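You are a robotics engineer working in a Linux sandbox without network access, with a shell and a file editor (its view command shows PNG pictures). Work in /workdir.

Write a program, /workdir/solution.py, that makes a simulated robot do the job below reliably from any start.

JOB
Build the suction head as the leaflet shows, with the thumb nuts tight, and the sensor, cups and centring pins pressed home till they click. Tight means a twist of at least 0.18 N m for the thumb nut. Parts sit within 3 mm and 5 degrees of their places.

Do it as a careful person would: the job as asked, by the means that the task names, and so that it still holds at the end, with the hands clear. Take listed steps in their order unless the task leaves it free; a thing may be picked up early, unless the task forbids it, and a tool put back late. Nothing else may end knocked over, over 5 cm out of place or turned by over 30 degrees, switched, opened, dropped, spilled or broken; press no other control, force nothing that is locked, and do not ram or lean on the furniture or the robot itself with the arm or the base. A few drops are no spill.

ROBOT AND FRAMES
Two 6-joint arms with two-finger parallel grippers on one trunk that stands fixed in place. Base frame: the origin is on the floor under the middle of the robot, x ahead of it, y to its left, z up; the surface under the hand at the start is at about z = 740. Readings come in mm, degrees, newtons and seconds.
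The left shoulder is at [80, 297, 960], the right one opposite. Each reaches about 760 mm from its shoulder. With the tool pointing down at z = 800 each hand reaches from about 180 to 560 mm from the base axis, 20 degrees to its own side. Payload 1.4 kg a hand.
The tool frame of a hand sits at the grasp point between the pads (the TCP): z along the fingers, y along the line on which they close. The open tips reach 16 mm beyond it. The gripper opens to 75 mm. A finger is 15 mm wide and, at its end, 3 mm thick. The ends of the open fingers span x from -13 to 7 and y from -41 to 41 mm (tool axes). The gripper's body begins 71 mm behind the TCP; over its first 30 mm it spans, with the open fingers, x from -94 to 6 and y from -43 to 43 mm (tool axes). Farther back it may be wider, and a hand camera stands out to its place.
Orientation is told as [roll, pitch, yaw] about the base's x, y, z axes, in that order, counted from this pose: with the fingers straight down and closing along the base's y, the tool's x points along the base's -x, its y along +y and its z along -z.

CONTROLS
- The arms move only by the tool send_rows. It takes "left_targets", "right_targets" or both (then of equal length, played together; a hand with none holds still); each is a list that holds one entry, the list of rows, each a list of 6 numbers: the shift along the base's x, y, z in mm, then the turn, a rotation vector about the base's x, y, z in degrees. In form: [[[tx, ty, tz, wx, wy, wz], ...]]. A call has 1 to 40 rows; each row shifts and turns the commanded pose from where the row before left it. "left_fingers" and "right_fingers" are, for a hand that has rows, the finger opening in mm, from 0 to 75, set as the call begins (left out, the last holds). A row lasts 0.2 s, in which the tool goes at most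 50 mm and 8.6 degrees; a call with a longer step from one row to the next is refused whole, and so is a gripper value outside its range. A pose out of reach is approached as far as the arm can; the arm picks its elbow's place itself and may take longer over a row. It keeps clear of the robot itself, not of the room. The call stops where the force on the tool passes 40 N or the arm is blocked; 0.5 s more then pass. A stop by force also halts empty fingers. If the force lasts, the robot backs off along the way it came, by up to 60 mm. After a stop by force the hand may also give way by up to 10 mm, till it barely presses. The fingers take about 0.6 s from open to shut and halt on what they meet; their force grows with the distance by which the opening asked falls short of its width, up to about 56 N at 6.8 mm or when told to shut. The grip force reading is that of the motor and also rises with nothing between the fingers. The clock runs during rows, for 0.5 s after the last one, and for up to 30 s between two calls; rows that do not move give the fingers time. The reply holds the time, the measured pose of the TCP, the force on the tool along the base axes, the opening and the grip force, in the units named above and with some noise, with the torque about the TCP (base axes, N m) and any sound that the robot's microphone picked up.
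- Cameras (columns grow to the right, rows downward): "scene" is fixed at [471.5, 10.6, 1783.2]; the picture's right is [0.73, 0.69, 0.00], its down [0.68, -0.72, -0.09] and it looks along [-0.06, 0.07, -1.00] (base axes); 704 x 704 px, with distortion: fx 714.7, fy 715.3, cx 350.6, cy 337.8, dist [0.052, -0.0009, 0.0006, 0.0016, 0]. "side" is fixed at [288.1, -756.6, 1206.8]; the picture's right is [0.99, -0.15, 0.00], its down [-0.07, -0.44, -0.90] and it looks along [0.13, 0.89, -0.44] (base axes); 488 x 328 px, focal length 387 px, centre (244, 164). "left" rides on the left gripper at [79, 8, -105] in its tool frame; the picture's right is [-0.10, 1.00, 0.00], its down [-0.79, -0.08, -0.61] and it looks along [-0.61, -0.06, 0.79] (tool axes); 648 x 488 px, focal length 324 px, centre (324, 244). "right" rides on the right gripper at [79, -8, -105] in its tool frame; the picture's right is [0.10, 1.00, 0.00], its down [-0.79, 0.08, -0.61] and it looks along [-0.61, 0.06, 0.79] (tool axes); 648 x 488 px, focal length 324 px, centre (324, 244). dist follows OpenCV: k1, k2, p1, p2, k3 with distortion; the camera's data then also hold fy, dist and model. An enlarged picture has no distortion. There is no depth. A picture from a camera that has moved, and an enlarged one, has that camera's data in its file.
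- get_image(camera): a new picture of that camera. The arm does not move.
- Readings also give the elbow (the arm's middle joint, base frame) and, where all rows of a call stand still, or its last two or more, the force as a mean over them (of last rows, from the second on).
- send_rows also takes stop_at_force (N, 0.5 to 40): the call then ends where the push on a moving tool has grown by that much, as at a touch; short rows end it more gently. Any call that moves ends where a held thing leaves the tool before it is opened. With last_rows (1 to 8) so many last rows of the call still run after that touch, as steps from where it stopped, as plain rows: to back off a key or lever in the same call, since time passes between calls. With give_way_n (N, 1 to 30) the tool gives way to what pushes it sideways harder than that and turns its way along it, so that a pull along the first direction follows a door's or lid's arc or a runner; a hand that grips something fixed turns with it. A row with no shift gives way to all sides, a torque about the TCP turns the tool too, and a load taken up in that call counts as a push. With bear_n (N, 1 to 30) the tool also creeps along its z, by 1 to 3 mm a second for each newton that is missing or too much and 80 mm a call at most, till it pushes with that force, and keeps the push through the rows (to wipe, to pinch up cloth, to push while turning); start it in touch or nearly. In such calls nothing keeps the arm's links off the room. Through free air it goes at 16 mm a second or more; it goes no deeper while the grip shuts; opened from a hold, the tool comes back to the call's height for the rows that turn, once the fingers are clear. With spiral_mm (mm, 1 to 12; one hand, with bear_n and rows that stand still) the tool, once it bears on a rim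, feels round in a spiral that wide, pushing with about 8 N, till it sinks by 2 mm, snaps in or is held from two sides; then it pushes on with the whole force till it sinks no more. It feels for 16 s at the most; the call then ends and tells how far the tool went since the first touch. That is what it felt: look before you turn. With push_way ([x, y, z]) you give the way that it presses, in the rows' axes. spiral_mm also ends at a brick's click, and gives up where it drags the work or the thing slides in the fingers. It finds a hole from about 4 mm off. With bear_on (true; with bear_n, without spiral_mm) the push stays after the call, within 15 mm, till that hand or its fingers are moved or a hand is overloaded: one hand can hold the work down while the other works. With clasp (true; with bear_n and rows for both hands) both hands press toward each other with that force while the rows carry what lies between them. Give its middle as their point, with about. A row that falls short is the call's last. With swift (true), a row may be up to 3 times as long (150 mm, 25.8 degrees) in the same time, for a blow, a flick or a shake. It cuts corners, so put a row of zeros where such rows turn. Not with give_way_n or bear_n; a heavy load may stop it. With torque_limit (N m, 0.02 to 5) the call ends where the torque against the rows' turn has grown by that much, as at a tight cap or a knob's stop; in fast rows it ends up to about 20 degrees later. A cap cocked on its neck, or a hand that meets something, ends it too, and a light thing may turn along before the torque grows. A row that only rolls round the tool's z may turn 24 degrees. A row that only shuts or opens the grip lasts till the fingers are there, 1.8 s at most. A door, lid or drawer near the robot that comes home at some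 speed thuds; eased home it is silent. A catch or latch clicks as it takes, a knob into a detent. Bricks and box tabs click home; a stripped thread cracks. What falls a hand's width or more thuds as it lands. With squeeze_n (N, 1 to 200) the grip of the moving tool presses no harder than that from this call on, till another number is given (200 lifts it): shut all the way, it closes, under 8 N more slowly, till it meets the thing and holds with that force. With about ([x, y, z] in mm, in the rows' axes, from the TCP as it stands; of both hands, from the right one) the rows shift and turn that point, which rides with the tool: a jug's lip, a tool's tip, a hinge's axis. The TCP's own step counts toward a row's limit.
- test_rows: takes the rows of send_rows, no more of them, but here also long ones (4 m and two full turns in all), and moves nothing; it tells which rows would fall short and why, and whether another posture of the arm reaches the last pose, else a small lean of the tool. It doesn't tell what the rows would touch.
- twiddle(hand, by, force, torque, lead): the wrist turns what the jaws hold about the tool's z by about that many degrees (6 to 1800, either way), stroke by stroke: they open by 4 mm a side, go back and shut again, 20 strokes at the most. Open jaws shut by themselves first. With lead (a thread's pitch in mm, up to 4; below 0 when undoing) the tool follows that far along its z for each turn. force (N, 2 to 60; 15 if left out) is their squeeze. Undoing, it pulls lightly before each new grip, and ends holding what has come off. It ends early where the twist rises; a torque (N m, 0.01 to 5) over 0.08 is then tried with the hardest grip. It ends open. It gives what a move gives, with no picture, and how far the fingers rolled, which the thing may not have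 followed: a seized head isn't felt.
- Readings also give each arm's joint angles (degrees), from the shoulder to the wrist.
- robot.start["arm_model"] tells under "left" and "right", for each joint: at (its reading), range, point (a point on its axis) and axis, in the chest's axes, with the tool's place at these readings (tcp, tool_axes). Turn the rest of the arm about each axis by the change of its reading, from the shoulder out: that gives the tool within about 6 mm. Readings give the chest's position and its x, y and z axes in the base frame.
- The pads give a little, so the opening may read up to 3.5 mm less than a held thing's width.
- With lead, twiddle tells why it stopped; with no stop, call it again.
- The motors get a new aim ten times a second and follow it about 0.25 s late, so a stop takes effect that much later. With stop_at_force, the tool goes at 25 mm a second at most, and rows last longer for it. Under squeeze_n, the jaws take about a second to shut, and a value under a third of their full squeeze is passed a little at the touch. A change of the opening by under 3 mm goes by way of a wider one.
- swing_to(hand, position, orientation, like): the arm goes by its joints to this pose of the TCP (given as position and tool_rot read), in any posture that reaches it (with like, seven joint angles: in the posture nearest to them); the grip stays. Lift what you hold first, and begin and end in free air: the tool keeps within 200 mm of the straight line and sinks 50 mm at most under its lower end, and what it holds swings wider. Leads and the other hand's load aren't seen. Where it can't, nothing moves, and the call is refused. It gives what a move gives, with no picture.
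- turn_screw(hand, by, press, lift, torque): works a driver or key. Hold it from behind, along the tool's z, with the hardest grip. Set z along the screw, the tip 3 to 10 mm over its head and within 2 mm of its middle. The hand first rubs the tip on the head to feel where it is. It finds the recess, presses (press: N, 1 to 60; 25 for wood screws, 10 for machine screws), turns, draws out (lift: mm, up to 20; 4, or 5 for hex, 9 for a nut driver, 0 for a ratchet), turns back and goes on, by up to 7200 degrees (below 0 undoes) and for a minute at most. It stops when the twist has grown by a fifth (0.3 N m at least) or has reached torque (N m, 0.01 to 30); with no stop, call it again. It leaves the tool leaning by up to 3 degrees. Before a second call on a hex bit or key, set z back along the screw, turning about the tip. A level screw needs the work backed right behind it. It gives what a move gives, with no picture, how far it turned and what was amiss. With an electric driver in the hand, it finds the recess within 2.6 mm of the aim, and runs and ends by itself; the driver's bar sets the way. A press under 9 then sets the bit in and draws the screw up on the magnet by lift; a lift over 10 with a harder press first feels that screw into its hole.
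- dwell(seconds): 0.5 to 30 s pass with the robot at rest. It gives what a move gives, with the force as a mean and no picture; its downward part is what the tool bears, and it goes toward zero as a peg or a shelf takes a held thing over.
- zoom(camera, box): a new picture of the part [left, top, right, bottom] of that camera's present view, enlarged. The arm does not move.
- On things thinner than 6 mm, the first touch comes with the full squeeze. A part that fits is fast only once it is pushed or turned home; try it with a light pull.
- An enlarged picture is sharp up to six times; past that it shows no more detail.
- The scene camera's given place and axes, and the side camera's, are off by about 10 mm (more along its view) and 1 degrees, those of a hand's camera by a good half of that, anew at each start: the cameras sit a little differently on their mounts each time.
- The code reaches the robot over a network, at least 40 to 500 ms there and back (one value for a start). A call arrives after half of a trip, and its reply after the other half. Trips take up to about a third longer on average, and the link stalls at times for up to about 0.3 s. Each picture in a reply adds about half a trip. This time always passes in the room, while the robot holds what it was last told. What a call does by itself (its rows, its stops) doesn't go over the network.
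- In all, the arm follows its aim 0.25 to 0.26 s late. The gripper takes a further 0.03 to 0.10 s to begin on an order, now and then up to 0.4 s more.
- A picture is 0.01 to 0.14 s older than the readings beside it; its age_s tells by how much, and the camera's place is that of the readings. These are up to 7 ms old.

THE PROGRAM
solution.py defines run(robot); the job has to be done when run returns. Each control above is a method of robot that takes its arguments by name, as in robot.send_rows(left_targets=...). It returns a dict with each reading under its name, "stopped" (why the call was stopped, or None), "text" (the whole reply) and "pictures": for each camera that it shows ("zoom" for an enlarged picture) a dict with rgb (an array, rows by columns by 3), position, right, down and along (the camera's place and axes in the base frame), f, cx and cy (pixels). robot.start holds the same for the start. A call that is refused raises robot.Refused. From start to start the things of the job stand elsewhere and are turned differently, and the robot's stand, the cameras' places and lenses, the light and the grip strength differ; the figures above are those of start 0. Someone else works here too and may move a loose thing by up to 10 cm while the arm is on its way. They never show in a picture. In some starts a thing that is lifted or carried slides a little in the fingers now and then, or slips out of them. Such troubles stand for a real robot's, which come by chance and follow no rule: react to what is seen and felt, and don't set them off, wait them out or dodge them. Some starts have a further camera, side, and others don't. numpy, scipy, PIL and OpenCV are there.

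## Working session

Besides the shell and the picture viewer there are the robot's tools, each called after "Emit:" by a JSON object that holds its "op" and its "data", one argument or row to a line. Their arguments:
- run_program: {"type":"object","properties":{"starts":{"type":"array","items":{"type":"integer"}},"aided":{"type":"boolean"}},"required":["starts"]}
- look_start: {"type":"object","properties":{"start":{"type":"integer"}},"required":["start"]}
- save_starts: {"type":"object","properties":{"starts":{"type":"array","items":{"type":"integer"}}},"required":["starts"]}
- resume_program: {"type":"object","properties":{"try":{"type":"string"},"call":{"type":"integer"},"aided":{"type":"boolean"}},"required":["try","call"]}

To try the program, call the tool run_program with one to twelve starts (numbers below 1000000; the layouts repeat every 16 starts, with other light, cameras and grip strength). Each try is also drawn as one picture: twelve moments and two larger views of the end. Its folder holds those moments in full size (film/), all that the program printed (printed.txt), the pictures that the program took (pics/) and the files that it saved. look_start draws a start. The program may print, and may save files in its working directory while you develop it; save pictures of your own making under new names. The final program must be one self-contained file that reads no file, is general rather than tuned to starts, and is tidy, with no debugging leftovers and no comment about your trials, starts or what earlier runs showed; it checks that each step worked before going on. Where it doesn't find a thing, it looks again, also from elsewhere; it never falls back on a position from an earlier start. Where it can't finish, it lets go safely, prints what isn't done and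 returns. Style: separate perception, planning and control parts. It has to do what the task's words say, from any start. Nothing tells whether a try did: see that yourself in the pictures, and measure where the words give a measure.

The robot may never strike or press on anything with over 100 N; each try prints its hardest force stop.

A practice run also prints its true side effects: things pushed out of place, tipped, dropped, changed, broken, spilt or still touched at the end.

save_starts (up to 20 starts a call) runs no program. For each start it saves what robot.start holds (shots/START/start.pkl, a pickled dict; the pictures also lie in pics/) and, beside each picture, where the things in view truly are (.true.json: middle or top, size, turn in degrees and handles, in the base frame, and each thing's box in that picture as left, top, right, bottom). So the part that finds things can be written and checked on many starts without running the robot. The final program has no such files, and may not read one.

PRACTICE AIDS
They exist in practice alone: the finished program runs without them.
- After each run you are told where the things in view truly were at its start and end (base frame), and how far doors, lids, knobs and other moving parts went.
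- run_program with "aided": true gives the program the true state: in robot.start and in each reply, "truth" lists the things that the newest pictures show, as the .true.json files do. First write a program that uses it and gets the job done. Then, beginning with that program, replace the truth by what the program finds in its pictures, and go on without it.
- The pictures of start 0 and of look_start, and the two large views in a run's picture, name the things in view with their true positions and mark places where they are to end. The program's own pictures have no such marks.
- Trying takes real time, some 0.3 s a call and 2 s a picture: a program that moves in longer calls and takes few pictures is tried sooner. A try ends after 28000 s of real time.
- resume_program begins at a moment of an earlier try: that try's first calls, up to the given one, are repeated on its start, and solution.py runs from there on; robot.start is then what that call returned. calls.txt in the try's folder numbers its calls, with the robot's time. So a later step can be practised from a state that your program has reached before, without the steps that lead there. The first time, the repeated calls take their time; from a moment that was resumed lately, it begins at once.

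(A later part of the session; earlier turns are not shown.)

```bash
cd /workdir && cat src/h_eyes.py src/i_survey.py
```

```text
# ======================================================================================
# Perception: looking with the hand cameras
# ======================================================================================

class Eye:
    """The camera on one hand."""

    SEEN = 0.45

    def __init__(self, world, hand):
        self.world, self.hand, self.calibration = world, hand, world.calibration
        self.views, self.usual_support = [], 0.9

    def camera(self, x=None):
        return self.calibration.camera(self.hand, self.world.body.joints(self.hand), x)

    def look(self, closely_at=None, radius=30.0):
        """Takes a picture, and an enlarged one of a ball round a point if one is given."""
        body = self.world.body
        self.views = [View(body.call("get_image", camera=self.hand)["pictures"][self.hand])]
        if closely_at is not None:
            view, point = self.views[0], apply(inverse(self.camera()), closely_at)
            times = min(view.size[1] / 2 / (view.f * radius / max(point[2], 50)), 4)
            half = view.size / times / 2
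            middle = np.clip(view.project(point), half, view.size - half)
            if times > 1.5:
                part = [int(v) for v in np.r_[middle - half, middle + half]]
                self.views.append(View(body.call("zoom", camera=self.hand, box=part)["pictures"]["zoom"]))

    def _reach(self, shape, T, doubt, about):
        """How many pixels from its pose T a shape may show."""
        points = apply(T, shape.corners[::len(shape.corners) // 8])
        slips = [np.sqrt(np.trace((lever(p - about) @ doubt @ lever(p - about).T)[:3, :3])) / max(p[2], 80)
                 for p in points]
        return float(np.clip(2.2 * self.views[0].f * np.median(slips), 4, 70))

    def _sharpen(self, shape, rough, doubt, screens, expected):
        """Carries a fit on in the enlarged picture, if there is one."""
        if len(self.views) == 1:
            return rough
        reach = int(2.5 * self.views[1].f / self.views[0].f)
        fine = fit(self.views, shape, rough.T, doubt, screens, reach, apply(expected @ inverse(rough.T), rough.about),
                   expected=expected)
        fine.support = max(fine.support, (fine.support + rough.support) / 2)
        return fine

    def _best_fit(self, shape, T, doubt, screens, about, others=()):
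        """Fits a shape from T and some other poses, searching as widely as the doubt asks for."""
        wide, reach, starts = self.views[0], self._reach(shape, T, doubt, about), [T]
        if reach > 7 or others:
            rolls, stride = ((-6, -3, 0, 3, 6), 4) if reach > 30 else ((0,), 2)
            starts += itertools.islice(search(wide, shape, [T, *others], screens, reach, stride, rolls),
                                       3 if reach > 30 or others else 1)
        rough = max((fit([wide], shape, start, doubt, screens, 9 if reach > 30 else 6, about, expected=T)
                     for start in starts), key=lambda sighting: sighting.support)
        return self._sharpen(shape, rough, doubt, screens, T)

    def _thorough_fit(self, shape, T, doubt, screens, about):
        """Fits a large shape that may be far from T, starting anew round the best pose till none is better."""
        wide, best = self.views[0], Sighting(T, about, None)
        for reach in (self._reach(shape, T, doubt, about), 14, 14, 14):
            ways = [*best.T[:3, :2].T, 1.3 * unit(best.about)]
            guesses = [best.T] + [shifted(best.T, 12 * side * way) for way in ways for side in SIDES]
            rolls = (-8, -4, 0, 4, 8) if reach > 30 else (-2, 0, 2)
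            starts = [best.T, *itertools.islice(search(wide, shape, guesses, screens, reach, 4, rolls), 3)]
            found = max((fit([wide], shape, start, doubt, screens, 16, about, 4, T) for start in starts),
                        key=lambda sighting: sighting.support)
            if found.support < best.support + 0.01:
                break
            best = found
        return self._sharpen(shape, best, doubt, screens, T) if best.count else best

    def learn_mount(self):
        """Finds the camera's place on the hand from the fingers' outlines."""
        def seen(x):
            return inverse(self.calibration.mount(self.hand, x))

        T = seen(self.calibration.x)
        about, fingers = T[:3, 3], fingers_at(self.world.body.opening(self.hand))
        doubt = self.calibration.expect(seen, about)
        found = max((fit(self.views, fingers, shifted(T, (dx, dy, 0)), doubt, (), 9, about, expected=T)
                     for dx in (-8, -3, 3, 8) for dy in (-8, -3, 3, 8)), key=lambda s: s.support)
        print('  mount', round(found.support, 2), step_between(T, found.T))  # DEV
        if found.support > 0.5:
            self.calibration.learn(seen, found, spread_of(0.1, 0.2))
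        return found.support > 0.5

    def learn_from_frame(self, but=()):
        """Corrects the calibration by the frame and what is on it. Tells whether that was seen."""
        def seen(x):
            return inverse(self.camera(x)) @ self.calibration.frame(x)

        world, T = self.world, seen(self.calibration.x)
        screens = world.screens(self.camera(), [t for t in world.things if t.carrier == "frame" and t not in but])
        shape, about = world.assembly(but), T[:3, 3]
        doubt, pushed = self.calibration.expect(seen, about), turned(spread_of([9, 9, 0], [0, 0, 4]), T)
        found = self._best_fit(shape, T, doubt, screens, about)
        if found.support < max(self.usual_support - 0.06, 0.6):
            other = self._thorough_fit(shape, T, doubt + pushed, screens, about)
            print('  frame moved?', round(found.support, 2), round(other.support, 2))  # DEV
            if other.support > max(found.support, self.SEEN) + 0.04:
                found, step = other, step_between(T, other.T, about)
                if step @ np.linalg.solve(doubt + spread_of(0.3, 0.1), step) > 25:
                    self.calibration.frame_disturbed(9, 4)
        good = found.support > self.SEEN and found.count > 60
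        before = world.carrier_pose(self.hand)  # DEV
        if good:
            self.calibration.learn(seen, found, spread_of(0.1, 0.04))
            self.usual_support += 0.2 * (found.support - self.usual_support)
        print('  frame', round(found.support, 2), found.count, 'tool', step_between(before, world.carrier_pose(self.hand)), 'place', self.calibration.x[6:9])  # DEV
        return good

    def sight(self, thing, slack, others=()):
        """Corrects the pose of a thing that is in a hand or on the frame. Tells whether it was seen.

        slack is the covariance of what may have happened to it, and others are more poses to try.
        """
        shape, to_camera = thing.kind.shape, inverse(self.camera()) @ self.world.carrier_pose(thing.carrier)
        T, doubt = to_camera @ thing.local, turned(thing.doubt + slack, to_camera)
        about, screens = apply(T, shape.middle), self.world.screens(self.camera(), [thing])
        found = self._best_fit(shape, T, 2 * doubt, screens, about, [to_camera @ each for each in others])
        good = found.support > self.SEEN and found.count > 20
        before = thing.local  # DEV
        if good:
            noise = np.linalg.inv(found.information + 1e-6 * np.eye(6)) \
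                + spread_of([0.05, 0.05, 1.2], 0.2, turn_between(Z, about))
            gain = doubt @ np.linalg.inv(doubt + noise)
            thing.local = inverse(to_camera) @ nudged(T, gain @ step_between(T, found.T, about), about)
            thing.doubt = turned(doubt - gain @ doubt, inverse(to_camera))
        print('  sight', thing.kind.name, round(found.support, 2), found.count, step_between(before, thing.local, apply(before, shape.middle)), 'along %.1f' % (step_between(T, found.T, about)[:3] @ unit(about)), 'sd', np.sqrt(np.diag(thing.doubt)))  # DEV
        return good

    def find(self, thing):
        """Finds a loose thing near where it was last seen, however it lies. Tells whether it did."""
        world, kind, wide, camera = self.world, thing.kind, self.views[0], self.camera()
        back, screens = inverse(camera), world.screens(camera, [thing])

        def merit(sighting):
            return (0.4 * sighting.support + sighting.evidence + wide.mark_bonus(kind, sighting.T)
                    + world.likelihood(kind, camera @ sighting.T) - world.clashes(kind, camera @ sighting.T, [thing]))

        trials, finalists = [], []
        for start in self._rough_poses(thing, screens):
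            for lying in self._ways_to_lie(kind, start):
                standing = abs(lying[2, 2]) > 0.999 and not kind.period
                doubt = turned(spread_of([4, 4, 2.5], [2, 2, 8] if standing else 8), back)
                rough = fit([wide], kind.shape, back @ lying, doubt, screens, 6)
                trials.append((merit(rough), rough, doubt, back @ lying))
        trials.sort(key=lambda trial: -trial[0])
        for worth, rough, doubt, lying in trials:
            if worth > trials[0][0] - 0.3 and len(finalists) < 3 and all(
                    angle(rough.T[:3, 2], other.T[:3, 2]) > 15 or np.linalg.norm(rough.about - other.about) > 6
                    for _, other in finalists):
                fine = self._sharpen(kind.shape, rough, doubt, screens, lying)
                finalists.append(((worth + merit(fine)) / 2, fine))
        worth, found = max(finalists, key=lambda each: each[0], default=(0, None))
        if worth < 0.3 or found.support < 0.4 or found.count < 20:
            print('  not found', kind.name, [(round(w, 2), round(f.support, 2)) for w, f in finalists])  # DEV
            return False
        print('  find', kind.name, round(found.support, 2), found.count, [(round(t[0], 2), round(angle((camera @ t[1].T)[:3, 2], Z))) for t in finalists], 'was', round(angle(thing.local[:3, 2], Z)), 'off', apply(camera, found.about) - apply(thing.local, kind.shape.middle))  # DEV
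        self.last = worth, found.support, [round(t[0], 2) for t in finalists]  # DEV
        self._learn_from_lying(thing, found)
        thing.local, thing.doubt = self.camera() @ found.T, spread_of(1.0, 2.0)
        return True

    def _rough_poses(self, thing, screens):
        """Poses near the last known one that match the picture: as it was, standing, and lying in any way."""
        kind, wide, camera = thing.kind, self.views[0], self.camera()
        back, level = inverse(camera), turn(heading(thing.local[:3, 0]) * Z)
        middle = apply(back @ thing.local, kind.shape.middle)
        stable = [back @ resting(kind, level @ tilt, camera, middle, self.world.floor) for tilt in kind.tilts]
        rolls = np.arange(-2, 3) * math.degrees(4 / kind.shape.radius) if kind.period else (0,)
        groups = [([back @ thing.local], rolls, 2)]
        groups += [(stable, rolls, 5)] if kind.period else [*[([T], rolls, 2) for T in stable], (*any_attitude(kind, middle), 4)]
        for guesses, rolls, count in groups:
            yield from itertools.islice(search(wide, kind.shape, guesses, screens * (count == 2), 20 * wide.f / middle[2], 2,
                                               rolls, each=1 + (count == 2)), count)

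    def _ways_to_lie(self, kind, T):
        """The poses in which a thing that shows as at T can lie: near the rim of a deck, on it or beside it."""
        camera, ray = self.camera(), apply(T, kind.shape.middle)
        beside, on = (resting(kind, settled(camera @ T), camera, ray, functools.partial(self.world.floor, inset=inset))
                      for inset in (10, -2))
        return [beside] + [on] * bool(on[2, 3] > beside[2, 3] + 2)

    def _learn_from_lying(self, thing, found):
        """Corrects the calibration by a thing that lies at a known height, near a known place."""
        kind, camera = thing.kind, self.camera()
        lying = min(self._ways_to_lie(kind, found.T), key=lambda T: abs((T - camera @ found.T)[2, 3]))
        apart = (apply(thing.local, kind.shape.middle) - apply(lying, kind.shape.middle)) * (1, 1, 0)
        flat = abs(wrap(angle(lying[:3, 2], Z), 90)) < 0.1 and angle(lying[:3, 2], (camera @ found.T)[:3, 2]) < 4
        sideways = max(3.0, np.linalg.norm(apart))
        floor = spread_of([sideways, sideways, 0.5 if flat else 5], 60) + turned(
            spread_of([0, 0, 1], 0), turn_between(Z, camera[:3, :3] @ found.about))
        before = self.world.carrier_pose(self.hand)  # DEV
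        self.calibration.learn(lambda x: inverse(self.camera(x)) @ shifted(lying, apart), found,
                               turned(floor, inverse(camera)))
        print('  learnt', step_between(before, self.world.carrier_pose(self.hand)), 'rest', apply(self.camera(), found.about)[2].round(1), apply(lying, kind.shape.middle)[2].round(1))  # DEV
# ======================================================================================
# Perception: the survey of the table
# ======================================================================================

class Overview(View):
    """Pictures of the table from one place, joined into one that looks straight down.

    Its maps of colours and areas have a cell for every second pixel.
    """

    AREA, GRAIN = np.array([[790.0, 580], [150, -540]]), 0.6

    def __init__(self, pictures):
        place = np.array(pictures[0]["position"], float)
        cy, cx = (self.AREA[0] - place[:2]) / self.GRAIN
        lens = dict(f=(place[2] - TABLE) / self.GRAIN, cx=cx, cy=cy,
                    position=place, right=-Y, down=-X, along=-Z)
        super().__init__(dict(lens, rgb=self._join(pictures, View(dict(lens, rgb=np.zeros((1, 1, 3)))))))
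        small = self.tone[::2, ::2]
        middle = small[len(small) // 6:-len(small) // 6:4, 100:-100:4].reshape(-1, 3)
        middle = middle[middle.any(1)]
        greenness = 2 * middle[:, 1] - middle[:, 0] - middle[:, 2]
        balance = (115, 136, 118) / np.median(middle[greenness > np.median(greenness)], axis=0)
        self.traits = np.ascontiguousarray(traits(small * np.float32(balance)))
        self.green = self.tint([GREEN])
        self.table, self.foreign = self._table_and_foreign()

    def _join(self, pictures, whole):
        rows, columns = ((self.AREA[0] - self.AREA[1]) / self.GRAIN).astype(int)
        joined, filled = np.zeros((rows, columns, 3), np.uint8), np.zeros((rows, columns), np.float32)
        for tile in map(View, pictures):
            H = whole.lens() @ whole.told[:3, :3].T @ tile.told[:3, :3] @ np.linalg.inv(tile.lens())
            ramps = [np.minimum(np.arange(n), np.arange(n)[::-1]).clip(0, 40) for n in tile.size[::-1]]
            weight = cv2.warpPerspective(np.outer(*ramps).astype(np.float32), H, (columns, rows))
            part = cv2.warpPerspective(tile.rgb, H, (columns, rows), flags=cv2.INTER_CUBIC)
            joined = cv2.blendLinear(joined, part, filled, weight)
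            filled += weight
        return joined

    def _table_and_foreign(self):
        """The table top, and the large pale things that stand at its rim, such as the leaflet."""
        _, labels, stats, _ = cv2.connectedComponentsWithStats(cv2.erode(self.green, disc(4)))
        sizes = stats[1:, cv2.CC_STAT_AREA]
        green = np.uint8(np.isin(labels, 1 + np.flatnonzero(sizes > 0.2 * sizes.max())))
        table = cv2.fillConvexPoly(0 * green, cv2.convexHull(cv2.findNonZero(green)), 1)
        table &= self.traits[..., 2] > 0.5
        table = cv2.morphologyEx(table, cv2.MORPH_CLOSE, disc(12))
        rim = table > cv2.erode(table, disc(4), borderValue=0)
        pale, foreign = cv2.morphologyEx(self.tint([PALE]) * table, cv2.MORPH_CLOSE, disc(3)), 0 * table
        for outline in cv2.findContours(pale, cv2.RETR_EXTERNAL, cv2.CHAIN_APPROX_NONE)[0]:
            if rim[outline[:, 0, 1], outline[:, 0, 0]].sum() > 60:
                cv2.fillConvexPoly(foreign, cv2.convexHull(outline), 1)
        return table > cv2.dilate(foreign, disc(2)), foreign

    def tint(self, tints):
        """A map of where one of these colours shows."""
        return np.max([cv2.inRange(self.traits, *np.array(tint, float).T) for tint in tints], axis=0)

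    def within(self, corners):
        hull = cv2.convexHull((self.project(corners) / 2).round().astype(np.int32))
        return cv2.fillConvexPoly(0 * self.green, hull, 1) > 0

    def plain(self, corners):
        """The part within some corners that has the colour of its surroundings and is not round a bore."""
        area = self.within(corners)
        levels = np.dstack([128 + 100 * self.traits[..., :2], 40 * np.log(self.traits[..., 2] + 8)])
        levels = levels.clip(0, 255).astype(np.uint8)
        usual = np.where(area[..., None], levels, np.median(levels[area], 0).astype(np.uint8))
        change = np.int16(levels) - cv2.medianBlur(usual, 45)
        bores = cv2.dilate(cv2.erode(np.uint8(change[..., 2] < -28), disc(1)), disc(5))
        return area & (np.abs(change) < (8, 8, 5)).all(2) & (bores == 0)

    def places(self, kind, tint, count):
        """Where the footprint of a kind covers a colour best: (ray, yaw), the best first."""
        shrink = int(kind.shape.radius ** 0.5 / 2.2) if kind.period else 1
        small = cv2.resize(tint, None, fx=1 / shrink, fy=1 / shrink, interpolation=cv2.INTER_AREA)
        half = np.ptp(kind.shape.corners, axis=0)[:2] / 2 / (2 * shrink * self.GRAIN)
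        span = int(np.linalg.norm(half)) + 4
        cells = np.mgrid[-span:span + 1, -span:span + 1].transpose(1, 2, 0)
        best, yaws = np.zeros((2,) + small.shape, np.float32)
        for yaw in np.arange(0, 180, max(4.0, 120 / half[0])) if kind.period else (0,):
            beyond = (np.abs(cells @ turn(yaw * Z)[:2, :2]) - half).max(2)
            inside, rim = beyond < 0, (beyond > 1) & (beyond < 3)
            match = cv2.filter2D(small, cv2.CV_32F, np.float32(inside / inside.sum() - 0.3 * rim / rim.sum()))
            yaws[match > best], best = yaw, np.maximum(match, best)
        for _ in range(count):
            _, most, _, (u, v) = cv2.minMaxLoc(best)
            if most > 30:
                yield self.ray(2 * shrink * np.array([u, v]) + shrink - 1), float(yaws[v, u])
            along = (half[0] - half[1]) * turn(yaws[v, u] * Z)[1::-1, 0]
            cv2.line(best, *[tuple(map(int, (u, v) + side * along)) for side in SIDES], 0, int(3.2 * half[1]))


class Finder:
    """Finds loose things in an overview whose camera has a known pose."""

    LEAST, SURE, PLAIN = 0.75, 1.05, 1.35

    def __init__(self, world, view, camera):
        self.world, self.view, self.camera = world, view, camera
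        self.area = view.table & (view.green == 0)

    def leave_out_decks(self):
        """From now on, overlooks the bare parts of the trays and the frame."""
        for thing in self.world.things:
            if thing.kind.deck:
                slab = np.array(thing.kind.deck) * list(itertools.product(SIDES, SIDES, (0, 1)))
                self.area &= ~self.view.plain(apply(inverse(self.camera) @ self.world.pose(thing), slab))

    def find(self, kind):
        """Adds as many things of a kind as are missing, if they show."""
        world, view = self.world, self.view
        known = [thing for thing in world.things if thing.kind is kind]
        wanted, tint = kind.count - len(known), view.tint(kind.tints) * self.area
        for thing in known:
            tint[view.within(apply(inverse(self.camera) @ world.pose(thing), kind.shape.corners))] = 0
        tray, holders = HOLDERS.get(kind, (None, ()))
        found = [self._judge(kind, world.pose(thing) @ pose([*place, TRAY_TOP]), tint, 0.2)
                 for thing in world.things for place in holders if thing.kind is tray and wanted]
        for ray, yaw in view.places(kind, tint, 2 * wanted + (0 if kind.period else 8)):
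            sure = np.array([apply(T, kind.shape.middle) for score, _, T in found
                             if score - world.distrust(kind, T) > self.SURE]).reshape(-1, 3)
            apart = np.linalg.norm(sure[:, None] - sure, axis=2) + np.tri(len(sure)) * 99 > 20
            if apart.all(0).sum() >= wanted + bool(kind.deck):
                break
            found.append(self._recognise(kind, ray, yaw, tint))
        for score, _, T in sorted(found, key=lambda each: world.distrust(kind, each[2]) - each[0]):
            if score - world.distrust(kind, T) > self.LEAST and wanted and not world.clashes(kind, T):
                world.things.append(Thing(kind, T, spread_of([1.5, 1.5, 2.5], 5)))
                world.things[-1].score = score  # DEV
                wanted -= 1

    def _recognise(self, kind, ray, yaw, tint):
        """The best score and pose of a kind near a ray. It is first tried upright."""
        view, camera, back, floor = self.view, self.camera, inverse(self.camera), self.world.floor
        flips = range(0, kind.period or 1, 180)
        guesses = [back @ resting(kind, turn((yaw + flip) * Z) @ tilt, camera, ray, floor)
                   for tilt in kind.tilts for flip in flips]
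        rolls = np.arange(-2, 3) * math.degrees(5 / kind.shape.radius) if kind.period else (0,)
        if kind.period:
            trials = [([guess], rolls, 1) for guess in guesses[:len(flips)]] + [(guesses[len(flips):], rolls, 3)]
        else:
            trials = [([guess], rolls, 1) for guess in guesses]
            trials.append((*any_attitude(kind, apply(guesses[0], kind.shape.middle)), 4))
        best, reach = (0.0, 0.0, np.eye(4)), np.clip(0.6 * kind.shape.radius, 10, 24) / view.GRAIN
        for k, (guesses, rolls, count) in enumerate(trials):
            if k == len(flips) and best[0] > self.PLAIN:
                break
            for T in itertools.islice(search(view, kind.shape, guesses, (), reach, 2, rolls, tint), count):
                T = resting(kind, settled(camera @ T), camera, apply(T, kind.shape.middle), floor)
                if not self.world.clashes(kind, T):
                    best = max(best, self._judge(kind, T, tint), key=lambda each: each[1])
        return best

    def _judge(self, kind, T, tint, bonus=0.0):
        """Fits a kind from a pose. Gives how surely one is there, the merit of this pose, and it."""
        world, view, back = self.world, self.view, inverse(self.camera)
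        screens = [Placed(thing.kind.shape, back @ world.pose(thing)) for thing in world.things
                   if np.linalg.norm(world.pose(thing)[:2, 3] - T[:2, 3])
                   < thing.kind.shape.radius + kind.shape.radius + 50]
        doubt = spread_of([4, 4, 1], [0.2, 0.2, 3]) if kind.deck else \
            spread_of([3, 3, 2], [2, 2, 8] if T[2, 2] > 0.999 and not kind.period else 8)
        sighting = fit([view], kind.shape, back @ T, turned(doubt, back), screens, 7)
        if sighting.count < 20:
            return 0.0, 0.0, T
        T, support = self.camera @ sighting.T, sighting.support
        if kind.deck:
            posts = Shape(*kind.shape.pieces[1:])
            support = fit([view], posts, sighting.T, spread_of(0.5, 0.1), screens, 3, rounds=1).support
        match = Pattern(view, kind.shape, sighting.T, screens, 5).tint_match(tint, 0, 2, 0)
        rest = match.item() + world.likelihood(kind, T) + view.mark_bonus(kind, sighting.T) + bonus
        return support + rest, (support if kind.deck else 0.4 * support + sighting.evidence) + rest, T


class Survey:
    """Finds the frame, all things that lie about, and the free part of the table."""

    def __init__(self, world):
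        self.world, self.camera = world, None

    def overview(self):
        """Takes enlarged pictures of the table with the scene camera."""
        scene = View(self.world.body.robot.start["pictures"]["scene"])
        area = np.mgrid[170:740:15, -500:550:15].reshape(2, -1).T
        pixels = scene.project(apply(inverse(scene.told), np.c_[area, np.full(len(area), TABLE)]))
        size, pictures = (scene.size * 0.36).astype(int), []
        for corner in itertools.product(*np.linspace(0, scene.size - size, 3).astype(int).T):
            if ((pixels > corner) & (pixels < corner + size)).all(1).any():
                part = [int(v) for v in (*corner, *(corner + size))]
                pictures.append(self.world.body.call("zoom", camera="scene", box=part)["pictures"]["zoom"])
        return Overview(pictures)

    def find_frame(self, view):
        """Tells whether the frame was found. The first sight of it also tells where the camera is."""
        world, first = self.world, self.camera is None
        camera = view.told if first else self.camera
        back = inverse(camera)
        doubt = spread_of([8, 8, 25], [1.5, 1.5, 2]) if first else spread_of([5, 5, 0.3], [0.1, 0.1, 2])
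        assembly = world.assembly()
        starts = [] if first else [back @ world.calibration.frame()]
        tint = view.tint([PALE] + [RED, BLUE, NAVY] * (len(assembly.pieces) > 1)) * (view.table & (view.green == 0))
        for (ray, yaw), flip in itertools.product(view.places(FRAME, tint, 2), (0, 180)):
            guess = back @ resting(FRAME, turn((yaw + flip) * Z), camera, ray, None)
            starts += itertools.islice(search(view, FRAME.shape, [guess], (), 50, 4, (-3, 0, 3)), 1)
        rough = sorted((fit([view], FRAME.shape, T, turned(doubt, back), reach=14) for T in starts),
                       key=lambda sighting: -sighting.support)
        best = max((fit([view], assembly, each.T, turned(doubt, back), reach=5) for each in rough[:3]),
                   key=lambda sighting: sighting.support, default=None)
        print('  scene frame', best and round(best.support, 2))  # DEV
        if best is None or best.support < 0.5:
            return False
        T = camera @ best.T
        flat = pose([*T[:2, 3], TABLE], turn(heading(T[:3, 0]) * Z))
        if first:
            self.camera = flat @ inverse(best.T)
        world.calibration.frame_seen_at(flat, first)
        return True

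    def find_loose_things(self, view):
        """Forgets all that lay on the table, and finds it anew."""
        world, finder = self.world, Finder(self.world, view, self.camera)
        world.things = [thing for thing in world.things if thing.carrier != "table"]
        cells = view.project(apply(inverse(self.camera), Terrain.places()))
        world.table_top = (view.sample(np.uint8(view.table), cells / 2) > 0) & view.holds(cells)
        foreign = view.sample(view.foreign, cells / 2)
        world.ground = TABLE + np.minimum(4 * cv2.distanceTransform(foreign, cv2.DIST_L2, 3), 270)
        for (x, y), top in PLATFORM:
            world.ground[(np.abs(Terrain.places()[..., :2] - (x[0], y[0])) < (x[1], y[1])).all(2)] = top
        for kind in (SENSOR_TRAY, PIN_TRAY):
            finder.find(kind)
        finder.leave_out_decks()
        for kind in (RAIL, BLOCK, SENSOR, PIN, CUP, NUT, SLEEVE):
            finder.find(kind)

    def find_from_hand(self, eye, kinds):
        """Looks for missing things of these kinds with a hand's camera."""
        picture, camera = self.world.body.call("get_image", camera=eye.hand)["pictures"][eye.hand], eye.camera()
        view = Overview([dict(picture, **dict(zip(("right", "down", "along", "position"), camera[:3].T)))])
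        finder = Finder(self.world, view, view.told)
        finder.leave_out_decks()
        for kind in kinds:
            finder.find(kind)
```

```bash
cd /workdir && cat src/k_plan.py src/l_route.py
```

```text
# ======================================================================================
# Planning: the seats and the grips
# ======================================================================================

class Seat:
    """The place of one part on the frame or on a rail.

    mouth is the height at which the part's underside meets its mate, and points are where on that
    underside it does so. A part with a snap is pressed till it clicks; then it is fast, as is a
    nut that is tight. pushes counts how often the part that is on the seat was pushed home, and
    failures how often one did not find the mouth.
    """

    def __init__(self, kind, base, place, mouth, points=((0, 0, 0),), snap=False):
        self.kind, self.base, self.snap = kind, base, snap
        self.local, self.depth, self.points = pose(place), mouth - place[2], np.array(points, float)
        self.part, self.fast, self.pushes, self.failures, self.done = None, False, 0, 0, False


def leaflet_steps(frame):
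    """The seats in the leaflet's order; those of one step may be filled in any order."""
    rail_foot = PLATE_TOP + 45
    rails = [Seat(RAIL, frame, (0, 55 * s, rail_foot), STUD_TOP, [(-100, 0, 0), (100, 0, 0)]) for s in SIDES]
    yield [Seat(BLOCK, frame, (*BLOCK_PLACE, PLATE_TOP), DOWEL_TOP, [(-19, 0, 0), (19, 0, 0)]),
           Seat(SENSOR, frame, (*COLLAR, PLATE_TOP), SOCKET_TOP, snap=True)]
    yield [Seat(SLEEVE, frame, (*place, PLATE_TOP), STUD_TOP) for place in STUDS]
    yield rails
    yield [Seat(NUT, frame, (*place, rail_foot + BAR_TOP), STUD_TOP) for place in STUDS]
    yield [Seat(CUP, rail.part, (x, 0, BARB_FOOT + 0.3), BARB_TOP, snap=True) for rail in rails for x in BARBS]
    yield [Seat(PIN, frame, (*place, PLATE_TOP), SOCKET_TOP, snap=True) for place in BUSHINGS]


def alike(kind, T, near):
    """Of the poses in which a part looks as at T, the one that is turned least from another pose."""
    axes = [0, 2] if kind.period else [2]
    T = max(T @ kind.turns(360), key=lambda each: (each[:3, axes] * near[:3, axes]).sum())
    return T if kind.period else pose(T[:3, 3], turn_between(near[:3, 2], T[:3, 2]) @ near[:3, :3])


def leaning(yaw, lean):
    """The tool's rotation when it faces that way and its fingers lean forward by so much."""
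    return turn(yaw * Z) @ turn(-lean * Y) @ TOOL_DOWN


def slanted(degrees):
    """The turn of a tool about the middle of its pads that lifts one finger."""
    return nudged(np.eye(4), np.r_[0, 0, 0, degrees * X], 9 * Z)


def pinches(width, section, heights, leans=range(-180, 180, 15), yaw=0, depths=(6, 12), cost=0.0):
    """Grips across an upright section (low, high) of a part: the tool's pose, the width and the cost."""
    line = np.outer(np.arange(*section, 0.5), Z)
    for height, lean, depth in itertools.product(heights, leans, depths):
        tool = pose(height * Z, leaning(yaw, lean)) @ pose((1, 0, -depth))
        x, _, z = apply(inverse(tool), line).T
        touch = 0.5 * ((z > -10) & (z < FINGERTIP) & (x < 6.3) & (x > -6.1 - 0.85 * (FINGERTIP - z))).sum()
        if touch > 6:
            yield tool, width, cost + 0.05 * max(0, 14 - touch) + 0.02 * (depth - 6) + (wrap(lean, 180) / 120) ** 2


def hexagon_pinches(leans):
    """Grips on the flats of a rail's hexagons, with the lowest corner of the pads at their foot."""
    for x, yaw, lean in itertools.product(BARBS, (30, 90, 150), leans):
        R = leaning(yaw, lean)
        corner = np.array([6.3 * np.sign(lean), 0, FINGERTIP])
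        aside = 2 * np.sign(lean) * unit(R[:, 0] * (1, 1, 0))
        yield (pose((BAR_TOP + 1) * Z + x * X + aside - R @ corner, R), 13.0,
               (lean / 120) ** 2 + 0.3 * (yaw != 90) + 1.5 * (x != 0))


class Grips:
    """Ways to hold a kind: the tool's poses in its frame, the widths, and what speaks against each.

    slants are the angles by which the fingers may come down askew, to set the part straight as they shut.
    """

    def __init__(self, kind, *lists, slants=(0, 12)):
        self.kind, self.slants = kind, slants
        self.tools, self.widths, self.costs = (np.array(each) for each in zip(*itertools.chain(*lists)))

    def clear_of_palm(self):
        skin = self.kind.shape.skin(10.0)
        clear = [HAND_BODY.distance(apply(inverse(tool), skin)).min() > 6 for tool in self.tools]
        self.tools, self.widths, self.costs = self.tools[clear], self.widths[clear], self.costs[clear]
        return self


HAND_BODY = Shape(*PALM.pieces, *CAMERA.pieces, *WRIST.pieces)
GRIPS = {grips.kind: grips.clear_of_palm() for grips in (
    Grips(SENSOR, pinches(12, (2, 80), (15, 42, 66))),
    Grips(PIN, pinches(15, (21, 95), (32, 58, 84))),
    Grips(SLEEVE, pinches(18, (1, 44), (22, 35), range(-90, 91, 15)), slants=(0, 12, 24)),
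    Grips(NUT, pinches(25, (4.7, 16.7), (11, 14), depths=(9, 13))),
    Grips(CUP, pinches(24, (12, 28), (17, 22), depths=(8, 13)), slants=(0, 12, 24)),
    Grips(BLOCK, pinches(36, (0, 30), (15, 22), depths=(6,)),
          pinches(56, (0, 30), (15, 22), yaw=90, depths=(6,), cost=0.3)),
    Grips(RAIL, hexagon_pinches((-30, -15, 0, 8, 15, 22, 30, 36, 42, 48)),
          pinches(28, (0, 16), (10,), range(-30, 46, 15), depths=(10,), cost=0.3)))}
FINGER_POINTS = [Shape(*finger.pieces[:2]).skin(6.0) for finger in FINGERS]
BODY_POINTS = np.vstack([WRIST.skin(30.0)] + [shape.skin(16.0) for shape in (
    PALM, CAMERA, *[Shape(finger.pieces[2]) for finger in FINGERS])])


def hand_points(opening):
    """Points on the fingers and on the rest of a hand, in its tool frame."""
    fingers = np.vstack([points + side * opening / 2 * Y for points, side in zip(FINGER_POINTS, SIDES)])
    knuckles = [(x, side * (opening / 2 + 24), z) for side in SIDES
                for x, z in ((7, -46), (-15, -46), (-40, -46), (-64, -46), (-80, -50), (-95, -54))]
    return fingers, np.vstack([BODY_POINTS, knuckles])


def other_hand(hand):
    return HANDS[1 - HANDS.index(hand)]


# ======================================================================================
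# Planning: poses of the tools, and the ways between them
# ======================================================================================

PARKED, ASIDE = np.array([[-75.0, 0, 105, 70, 90, 0], [-12, 14, 102, 54, 90, 0]])


class Option:
    """For each grip, the best pose of one tool at some place, its cost and the fingers' opening there."""

    def __init__(self, tools, costs, openings):
        best = np.arange(len(costs)), costs.argmin(1)
        self.tools, self.costs, self.openings = tools[best], costs[best], openings[best]


class Planner:
    """Weighs poses of the tools and finds clear ways between them."""

    WIDE_GAP, NARROW_GAP, CLEARANCE = 7.0, 3.5, 14.0

    def __init__(self, world):
        self.world, self.calibration = world, world.calibration
        self.failures = []

    def avoid(self, hand, tool):
        """Notes that something went wrong with the tool at this pose."""
        self.failures.append((hand, tool))

    def strain(self, hand, tools):
        """How awkward these poses are for the arm; infinite where it can't take them."""
        q = self.calibration.joints(hand, tools)
        slack = self.calibration.links[hand].slack(q)
        strain = (0.6 * ((15 - slack).clip(0) / 12) ** 2 + ((62 - q[..., 2]).clip(0) / 20) ** 2
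                  + ((np.abs(q[..., 4] - 90) - 30).clip(0) / 50) ** 2 + 0.2 * (q[..., 5] / 118) ** 2)
        for other, tool in self.failures:
            apart = np.linalg.norm(tools[..., :3, 3] - tool[:3, 3], axis=-1) / 30
            askew = np.linalg.norm(tools[..., :3, :3] - tool[:3, :3], axis=(-1, -2)) / 0.6
            strain += (other == hand) * 1.2 * np.exp(-apart ** 2 - askew ** 2)
        return np.where(slack > 2.5, strain, np.inf)

    @staticmethod
    def crowding(terrain, tools, widths):
        """How near a hand at these poses comes to other things, and the best opening for each."""
        costs, openings = np.full(len(tools), np.inf), np.minimum(widths + 2 * Planner.WIDE_GAP, WIDE_OPEN)
        for width, (gap, extra) in itertools.product(np.unique(widths),
                                                     ((Planner.WIDE_GAP, 0), (Planner.NARROW_GAP, 0.4))):
            these = np.flatnonzero((widths == width) & (costs > extra))
            if len(these):
                fingers, body = (terrain.gaps(tools[these], points) for points in hand_points(width + 2 * gap))
                cost = (extra + 0.5 * (1.5 - fingers[0]).clip(0) + 0.2 * (1.5 - fingers[1]).clip(0, 10)
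                        + 0.05 * (1.5 - fingers[2]).clip(0, 10) + 0.015 * (1.5 - fingers[3]).clip(0, 10)
                        + 0.3 * (6 - body[2]).clip(0, 12) + 0.04 * (12 - body[3]).clip(0, 15)
                        + 0.01 * (16 - body[4]).clip(0, 20))
                better = (fingers[0] > -2) & (body[1] > 1) & (cost < costs[these])
                costs[these[better]], openings[these[better]] = cost[better], width + 2 * gap
        return costs, openings

    def weigh(self, hand, tools, widths, terrain, rise=0.0):
        """The costs and openings of tool poses, given by grip, from which the tool must rise so far."""
        costs, openings = np.full(tools.shape[:2], np.inf), widths[:, None] + np.zeros(tools.shape[:2])
        fair = (tools[..., 2, 2] < -0.2) & (np.abs(tools[..., 2, 1]) < 0.55)
        costs[fair] = self.strain(hand, tools[fair]) + 2 * tools[fair][:, 2, 1] ** 2
        if rise:
            costs[fair] = np.maximum(costs[fair], self.strain(hand, pose(rise * Z) @ tools[fair]))
        fair = np.isfinite(costs)
        crowding, openings[fair] = self.crowding(terrain, tools[fair], openings[fair])
        costs[fair] += crowding
        return costs, openings

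    def at_spot(self, hand, spot, grips, terrain):
        """How a hand can hold a part that stands at this pose."""
        tools = spot @ grips.kind.turns(15) @ grips.tools[:, None]
        return Option(tools, *self.weigh(hand, tools, grips.widths, terrain))

    def at_part(self, hand, part, terrain, slant=0, hand_at=None):
        """How a hand can take a part. hand_at is a hand and a tool pose to keep near to, if any."""
        T, grips = self.world.pose(part), GRIPS[part.kind]
        if not part.kind.period:
            T = T @ pose(R=turn(heading(T[2, :2]) * Z))
        socketed = part.kind in HOLDERS and T[2, 2] > 0.9
        tools = T @ part.kind.turns(15) @ grips.tools[:, None] @ slanted(slant)
        costs, openings = self.weigh(hand, tools, grips.widths + abs(slant) // 6, terrain, 25.0 * socketed)
        costs += abs(slant) * (1 if socketed else 0.04)
        if hand_at:
            askew = np.linalg.norm(tools[..., :3, :3] - hand_at[1][:3, :3], axis=(-1, -2))
            costs += 0.4 * askew.clip(0, 1.5) if hand == hand_at[0] else 1.0
        return Option(tools, costs, openings)

    def at_seat(self, hand, seat, grips, terrain, step=15):
        """How a hand can set a part on a seat. With a nut it must have room to turn clockwise."""
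        tools = self.world.pose(seat.base) @ seat.local @ seat.kind.turns(step) @ grips.tools[:, None]
        costs, openings = self.weigh(hand, tools, grips.widths, terrain, seat.depth + 15)
        if seat.kind is NUT:
            ahead = np.array([np.roll(costs, k, 1) for k in range(180 // step)])
            costs = np.maximum(ahead[:1 + 60 // step].max(0), 0.6 * ahead.clip(0, 3).mean(0))
        return Option(tools, costs, openings)

    def room_to_turn(self, hand, axis, nut):
        """How far a hand that holds a nut can turn clockwise about an upright axis."""
        angles = np.arange(0, 211, 5)
        tools = np.array([nudged(self.world.carrier_pose(hand), np.r_[0, 0, 0, -degrees * Z], axis) for degrees in angles])
        costs = self.weigh(hand, tools[None], np.array([25.0]), Terrain(self.world, [nut]), 15)[0][0]
        return angles[max(np.argmin(np.r_[costs < max(3, costs[0] + 1), False]) - 1, 0)]

    def stroke(self, hand, nut, drop):
        """The best way to turn a nut that is to go so much lower: its cost, the tool's first pose and the angle."""
        step, grips = 10, Grips(NUT, pinches(25, (4.7, 16.7), (13,), range(-10, 61, 10), depths=(9,)))
        T = pose(self.world.pose(nut)[:3, 3])
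        tools, terrain = T @ NUT.turns(step) @ grips.tools[:, None], Terrain(self.world, [nut])
        costs = np.maximum(*[self.weigh(hand, pose(-down * Z) @ tools, grips.widths, terrain)[0] for down in (0, drop)])
        worst = np.maximum.accumulate([np.roll(costs, k, 1) for k in range(220 // step)])[3:]
        angles = step * np.arange(3, 3 + len(worst))
        costs = 0.4 * (worst + grips.costs[:, None]) - np.log(angles / 220)[:, None, None]
        length, grip, first = np.unravel_index(costs.argmin(), costs.shape)
        return costs.min(), tools[grip, first], angles[length]

    def viewpoint(self, hand, point, height, askew=0.0):
        """A tool pose about so high over a point from which the camera sees it; None if there is none.

        The tool is turned from the arm's line by about askew.
        """
        facing = heading(point - self.calibration.links[hand].shoulder)
        yaws, leans = np.mgrid[-105:106:15, -15:61:15].reshape(2, -1)
        tools = np.array([pose(point, leaning(facing + yaw, lean))
                          @ pose((0.1 * height, 0, -height / math.cos(math.radians(lean))))
                          for yaw, lean in zip(yaws, leans)])
        costs = self.weigh(hand, tools[None], np.array([WIDE_OPEN - 14]), Terrain(self.world))[0][0]
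        costs += ((yaws - askew) / 50) ** 2 + (leans / 60) ** 2
        return tools[costs.argmin()] if np.isfinite(costs.min()) else None

    def above(self, hand, q, height):
        """The joints with the tool so much higher. If it can't rise straight, the whole arm swings up."""
        links, tool = self.calibration.links[hand], self.calibration.tool(hand, q)
        for part in (1, 0.75, 0.5, 0.25, 0):
            raised = self.calibration.joints(hand, shifted(tool, part * height * Z)) if part else q.copy()
            if not part or (links.slack(raised) > 2 and raised[2] > min(40, q[2] - 3)):
                raised[1] -= math.degrees((1 - part) * height / np.linalg.norm((tool[:3, 3] - links.shoulder)[:2]))
                return raised

    def path(self, hand, start, goal, openings):
        """Joint sets that lead up from start, and others that lead on over all things and down to goal."""
        terrain, load = Terrain(self.world), self.world.load(hand)
        points = np.vstack([*hand_points(max(openings)), hand_points(min(openings))[0]]
                           + ([apply(load.local, load.kind.shape.skin(8.0))] if load else []))

        def clearest(ways):
            gaps = []
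            for way in ways:
                gaps.append(terrain.gaps(self.calibration.tool(hand, np.atleast_2d(way)), points)[-1].min())
                if gaps[-1] > self.CLEARANCE:
                    return way
            return ways[int(np.argmax(np.array(gaps) - 0.5 * np.arange(len(gaps))))]

        first, last = (clearest([self.above(hand, q, height) for height in (0, 15, 30, 50, 75, 100, 130)])
                       for q in (start, goal))
        share = np.linspace(0, 1, int(np.abs(last - first).max() / 1.5) + 6)[:, None]
        arch = np.sqrt(np.sin(math.pi * share).clip(0)) * np.eye(6)[1]
        cruise = clearest([first + share * (last - first) - lift * arch for lift in (0, 2, 4, 7, 11, 16, 22)])
        return self.line(hand, start, first), np.vstack([cruise[1:], self.line(hand, last, goal)])

    def line(self, hand, start, goal):
        """Joint sets of a straight move of the tool, as far as the arm can make one."""
        A, B = self.calibration.tool(hand, np.array([start, goal]))
        step = step_between(A, B)
        count = int(max(np.linalg.norm(step[:3]) / 5, np.linalg.norm(step[3:]) / 2)) + 1
        way = self.calibration.joints(hand, np.array([nudged(A, step * (k + 1) / count) for k in range(count)]))
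        return way if self.calibration.links[hand].slack(way).min() > 0 else np.linspace(start, goal, count + 1)[1:]
# ======================================================================================
# Planning: the route of each part from where it lies to its seat
# ======================================================================================

class Leg:
    """One move on a part's route: a hand goes to a pose and there does an action.

    The actions are "take", "seat", "set down" and "hand over"; the last goes on with the leg `then`.
    cost counts the rest of the route too.
    """

    def __init__(self, cost, action=None, hand=None, tool=None, opening=None, width=None, slant=0, then=None):
        self.cost, self.action, self.hand, self.tool = cost, action, hand, tool
        self.opening, self.width, self.slant, self.then = opening, width, slant, then


def cheapest(legs):
    return min([Leg(np.inf), *legs], key=lambda leg: leg.cost)


class Route:
    """The ways for one part to one seat, directly or with a change of grip."""

    DETOUR = 2.5

    def __init__(self, planner, part, seat):
        self.planner, self.world, self.part, self.seat = planner, planner.world, part, seat
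        self.grips, self.terrain = GRIPS[part.kind], Terrain(planner.world, [part])
        self.seating = {hand: planner.at_seat(hand, seat, self.grips, self.terrain).costs + self.grips.costs
                        for hand in HANDS}
        self.least_detour = self.DETOUR + min(costs.min() for costs in self.seating.values())
        self._rests = None

    def first_leg(self, hand_at=None):
        """How to take the part. hand_at is (hand, tool) if a hand is already near it."""
        best, detours = Leg(np.inf), []
        for slant in sorted({side * slant for slant in self.grips.slants for side in SIDES}, key=abs):
            for hand in HANDS if best.cost > self.least_detour - self.DETOUR + 0.06 * abs(slant) else ():
                option = self.planner.at_part(hand, self.part, self.terrain, slant, hand_at)
                for k in np.flatnonzero(np.isfinite(option.costs)):
                    take = "take", hand, option.tools[k], option.openings[k], self.grips.widths[k], slant
                    best = cheapest([best, Leg(option.costs[k] + self.seating[hand][k], *take)])
                    detours.append((Leg(option.costs[k] + self.grips.costs[k], *take), k))
        onward = {}
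        for leg, k in sorted(detours, key=lambda each: each[0].cost):
            if leg.cost + self.least_detour + 0.5 >= best.cost or len(onward) > (12 if best.hand else 60):
                break
            if (leg.hand, k) not in onward:
                onward[leg.hand, k] = self._detour(leg.hand, self.grips.tools[k], leg.width).cost
            leg.cost += onward[leg.hand, k]
            best = cheapest([best, leg])
        return best

    def next_leg(self, hand, width):
        """How to go on with the part as the hand now holds it."""
        grip = inverse(self.part.local)
        option = self.planner.at_seat(hand, self.seat, Grips(self.part.kind, [(grip, width, 0)]), self.terrain, 5)
        direct = Leg(option.costs[0], "seat", hand, option.tools[0], option.openings[0], width)
        return direct if direct.cost < self.least_detour + 1 else cheapest([direct, self._detour(hand, grip, width)])

    def _detour(self, hand, grip, width):
        rest = self._set_down(hand, grip, width)
        return rest if rest.cost < self.least_detour + 1.5 else cheapest([rest, self._hand_over(hand, grip, width)])

    def _set_down(self, hand, grip, width):
        """Stands the part on the table at a spot from which it goes to its seat directly."""
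        kind, legs = self.part.kind, []
        if self._rests is None:
            self._rests = [(spot, min((self.planner.at_spot(each, spot, self.grips, self.terrain).costs
                                       + self.seating[each]).min() for each in HANDS))
                           for spot in (free_spots(self.world, self.terrain, kind) if kind not in HOLDERS else ())]
        for spot, onward in sorted(self._rests, key=lambda rest: rest[1]):
            if self.DETOUR + onward < cheapest(legs).cost:
                option = self.planner.at_spot(hand, spot, Grips(kind, [(grip, width, 0)]), self.terrain)
                legs.append(Leg(self.DETOUR + option.costs[0] + onward, "set down", hand, option.tools[0],
                                option.openings[0], width))
        return cheapest(legs)

    def _hand_over(self, hand, grip, width):
        """Holds the part out to the other hand, which then takes it to its seat directly."""
        taker, legs, checks = other_hand(hand), [], 0
        giver_shape = Shape(HAND_BODY, fingers_at(width))
        meetings, strains = meeting_poses(self.planner, hand)
        takes = inverse(grip) @ self.part.kind.turns(30) @ self.grips.tools[:, None]
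        costs = self.DETOUR + 0.5 + self.seating[taker][:, None] + 0.8 * (1 + takes[..., 2, 2])
        costs[takes[..., 2, 2] > 0.2] = np.inf
        for k, spin in zip(*np.unravel_index(np.argsort(costs, axis=None), costs.shape)):
            if costs[k, spin] + 0.5 >= cheapest(legs).cost or checks > 150:
                break
            checks, take, opening = checks + 1, takes[k, spin], self.grips.widths[k] + 2 * Planner.WIDE_GAP
            shut = apply(take, hand_points(self.grips.widths[k])[0])
            if giver_shape.distance(shut).min() < 3:
                continue
            fingers, body = (np.vstack([apply(take, points - back * Z) for back in (0, 20)])
                             for points in hand_points(opening))
            if giver_shape.distance(fingers).min() < 3 or giver_shape.distance(body).min() < 20:
                continue
            both = strains + np.maximum(*[self.planner.strain(taker, meetings @ take @ pose(-back * Z))
                                          for back in (0, 60)])
            then = Leg(0, "take", taker, take, opening, self.grips.widths[k])
            legs.append(Leg(costs[k, spin] + both.min(), "hand over", hand, meetings[both.argmin()],
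                            width + 2 * Planner.WIDE_GAP, width, then=then))
        return cheapest(legs)


def meeting_poses(planner, hand):
    """Poses in which a hand can hold a part out to the other one, and their strains."""
    inward = planner.calibration.links[hand].mirror
    yaws, leans, rolls = np.mgrid[0:91:15, 15:106:15, -180:180:20].reshape(3, -1)
    R = turns_about(2, inward * yaws) @ turns_about(1, -leans) @ turns_about(2, rolls) @ TOOL_DOWN
    tools = np.vstack([poses(np.array([x, 0, 990.0]), R) for x in (380, 480)])
    strains = np.maximum(planner.strain(hand, tools), planner.strain(hand, tools @ pose(-50 * Z)))
    return tools[np.isfinite(strains)], strains[np.isfinite(strains)]


def free_spots(world, terrain, kind, count=6):
    """Poses in which a part can stand on the bare table, far from other things and from each other."""
    bare = np.uint8(world.table_top & (terrain.heights < TABLE + 1))
    room = (cv2.distanceTransform(bare, cv2.DIST_L2, 3) * Terrain.CELL).ravel()
    x, y, yaw = np.mgrid[230:620:20, -440:441:20, 0:180:30 if kind.period else 180].reshape(3, -1)
    spots = poses(np.c_[x, y, TABLE + 0 * x], turns_about(2, yaw))
    outline = kind.shape.skin(12.0)
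    around = room[Terrain.cells(outline @ spots[:, :3, :3].transpose(0, 2, 1) + spots[:, None, :3, 3])].min(1)
    merit = np.where(around > 14, around.clip(0, 45) - 0.06 * np.abs(y) - 0.06 * np.abs(x - 380), -np.inf)
    for _ in range(count * (1 + bool(kind.period))):
        best = merit.argmax()
        if np.isfinite(merit[best]):
            yield spots[best]
        merit[(np.hypot(x - x[best], y - y[best]) < 110) & (np.abs(wrap(yaw - yaw[best], 180)) < 45)] = -np.inf


def lay_down_leg(planner, hand, width):
    """How a hand can put its load on the bare table, lying as low as it can, without a plan for it."""
    world, part = planner.world, planner.world.load(hand)
    terrain, middle = Terrain(world), apply(part.local, part.kind.shape.middle)
    points = np.vstack([apply(part.local, part.kind.shape.corners), hand_points(width)[0] + 2 * Z])
    yaws, leans = np.mgrid[-180:180:15, -45:61:15].reshape(2, -1)
    R = turns_about(2, yaws) @ turns_about(1, -leans) @ TOOL_DOWN
    heights, legs = (R[:, 2] @ (middle - points).T).max(1), []
    for spot in free_spots(world, terrain, part.kind):
        tools = poses(spot[:3, 3] + np.outer(heights + 1, Z) - R @ middle, R)
        costs, openings = (each[0] for each in planner.weigh(hand, tools[None], np.array([width]), terrain))
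        if part.kind.period:
            costs += np.abs(wrap(np.degrees(np.arctan2(*(R @ part.local[:3, 0]).T[1::-1])) - heading(spot[:, 0]), 180)) / 15
        best = np.argmin(costs + 0.2 * heights)
        legs.append(Leg(costs[best] + 0.2 * heights[best], "set down", hand, tools[best], openings[best], width))
    return cheapest(legs)


def regrip_leg(planner, part, hand_at=None, hands=HANDS):
    """How to take hold of a part that is on its seat."""
    grips, terrain, legs = GRIPS[part.kind], Terrain(planner.world, [part]), []
    for hand in hands:
        option = planner.at_part(hand, part, terrain, hand_at=hand_at)
        k = np.argmin(option.costs + grips.costs)
        legs.append(Leg(option.costs[k] + grips.costs[k], "take", hand, option.tools[k], option.openings[k],
                        grips.widths[k]))
    return cheapest(legs)


def next_route(planner, seats):
    """The route to begin with, and its first leg; None if no part is there or can be reached.

    Parts are shared out among the seats, and the hardest pair goes first, since each part that
    is mounted is in the way of later ones. A part that is hemmed in by its like waits for them.
    """
    world = planner.world
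    parts = [thing for thing in world.things
             if thing.carrier == "table" and any(thing.kind is seat.kind for seat in seats)]
    terrain, costs = Terrain(world, parts), np.full((len(seats), len(parts)), 999.0)
    taking = [np.array([planner.at_part(hand, part, terrain).costs for hand in HANDS]) for part in parts]
    for i, seat in enumerate(seats):
        grips = GRIPS[seat.kind]
        seating = np.array([planner.at_seat(hand, seat, grips, terrain).costs for hand in HANDS]) + grips.costs
        for j, part in enumerate(parts):
            if part.kind is seat.kind:
                costs[i, j] = min(99, (taking[j] + np.minimum(seating, Route.DETOUR + 1 + seating.min())).min())
    found = []
    for i, j in sorted(zip(*linear_sum_assignment(costs)), key=lambda pair: -costs[pair]):
        if costs[i, j] < 999:
            route = Route(planner, parts[j], seats[i])
            now = min(planner.at_part(hand, parts[j], route.terrain).costs.min() for hand in HANDS)
            hindrance = min(now, 99) - min(taking[j].min(), 99)
            leg = route.first_leg() if hindrance < 0.4 else None
            if leg and leg.hand:
                return route, leg
            found += [] if leg else [(hindrance, route)]
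    for _, route in sorted(found, key=lambda each: each[0]):
        leg = route.first_leg()
        if leg.hand:
            return route, leg
    return None, None
```

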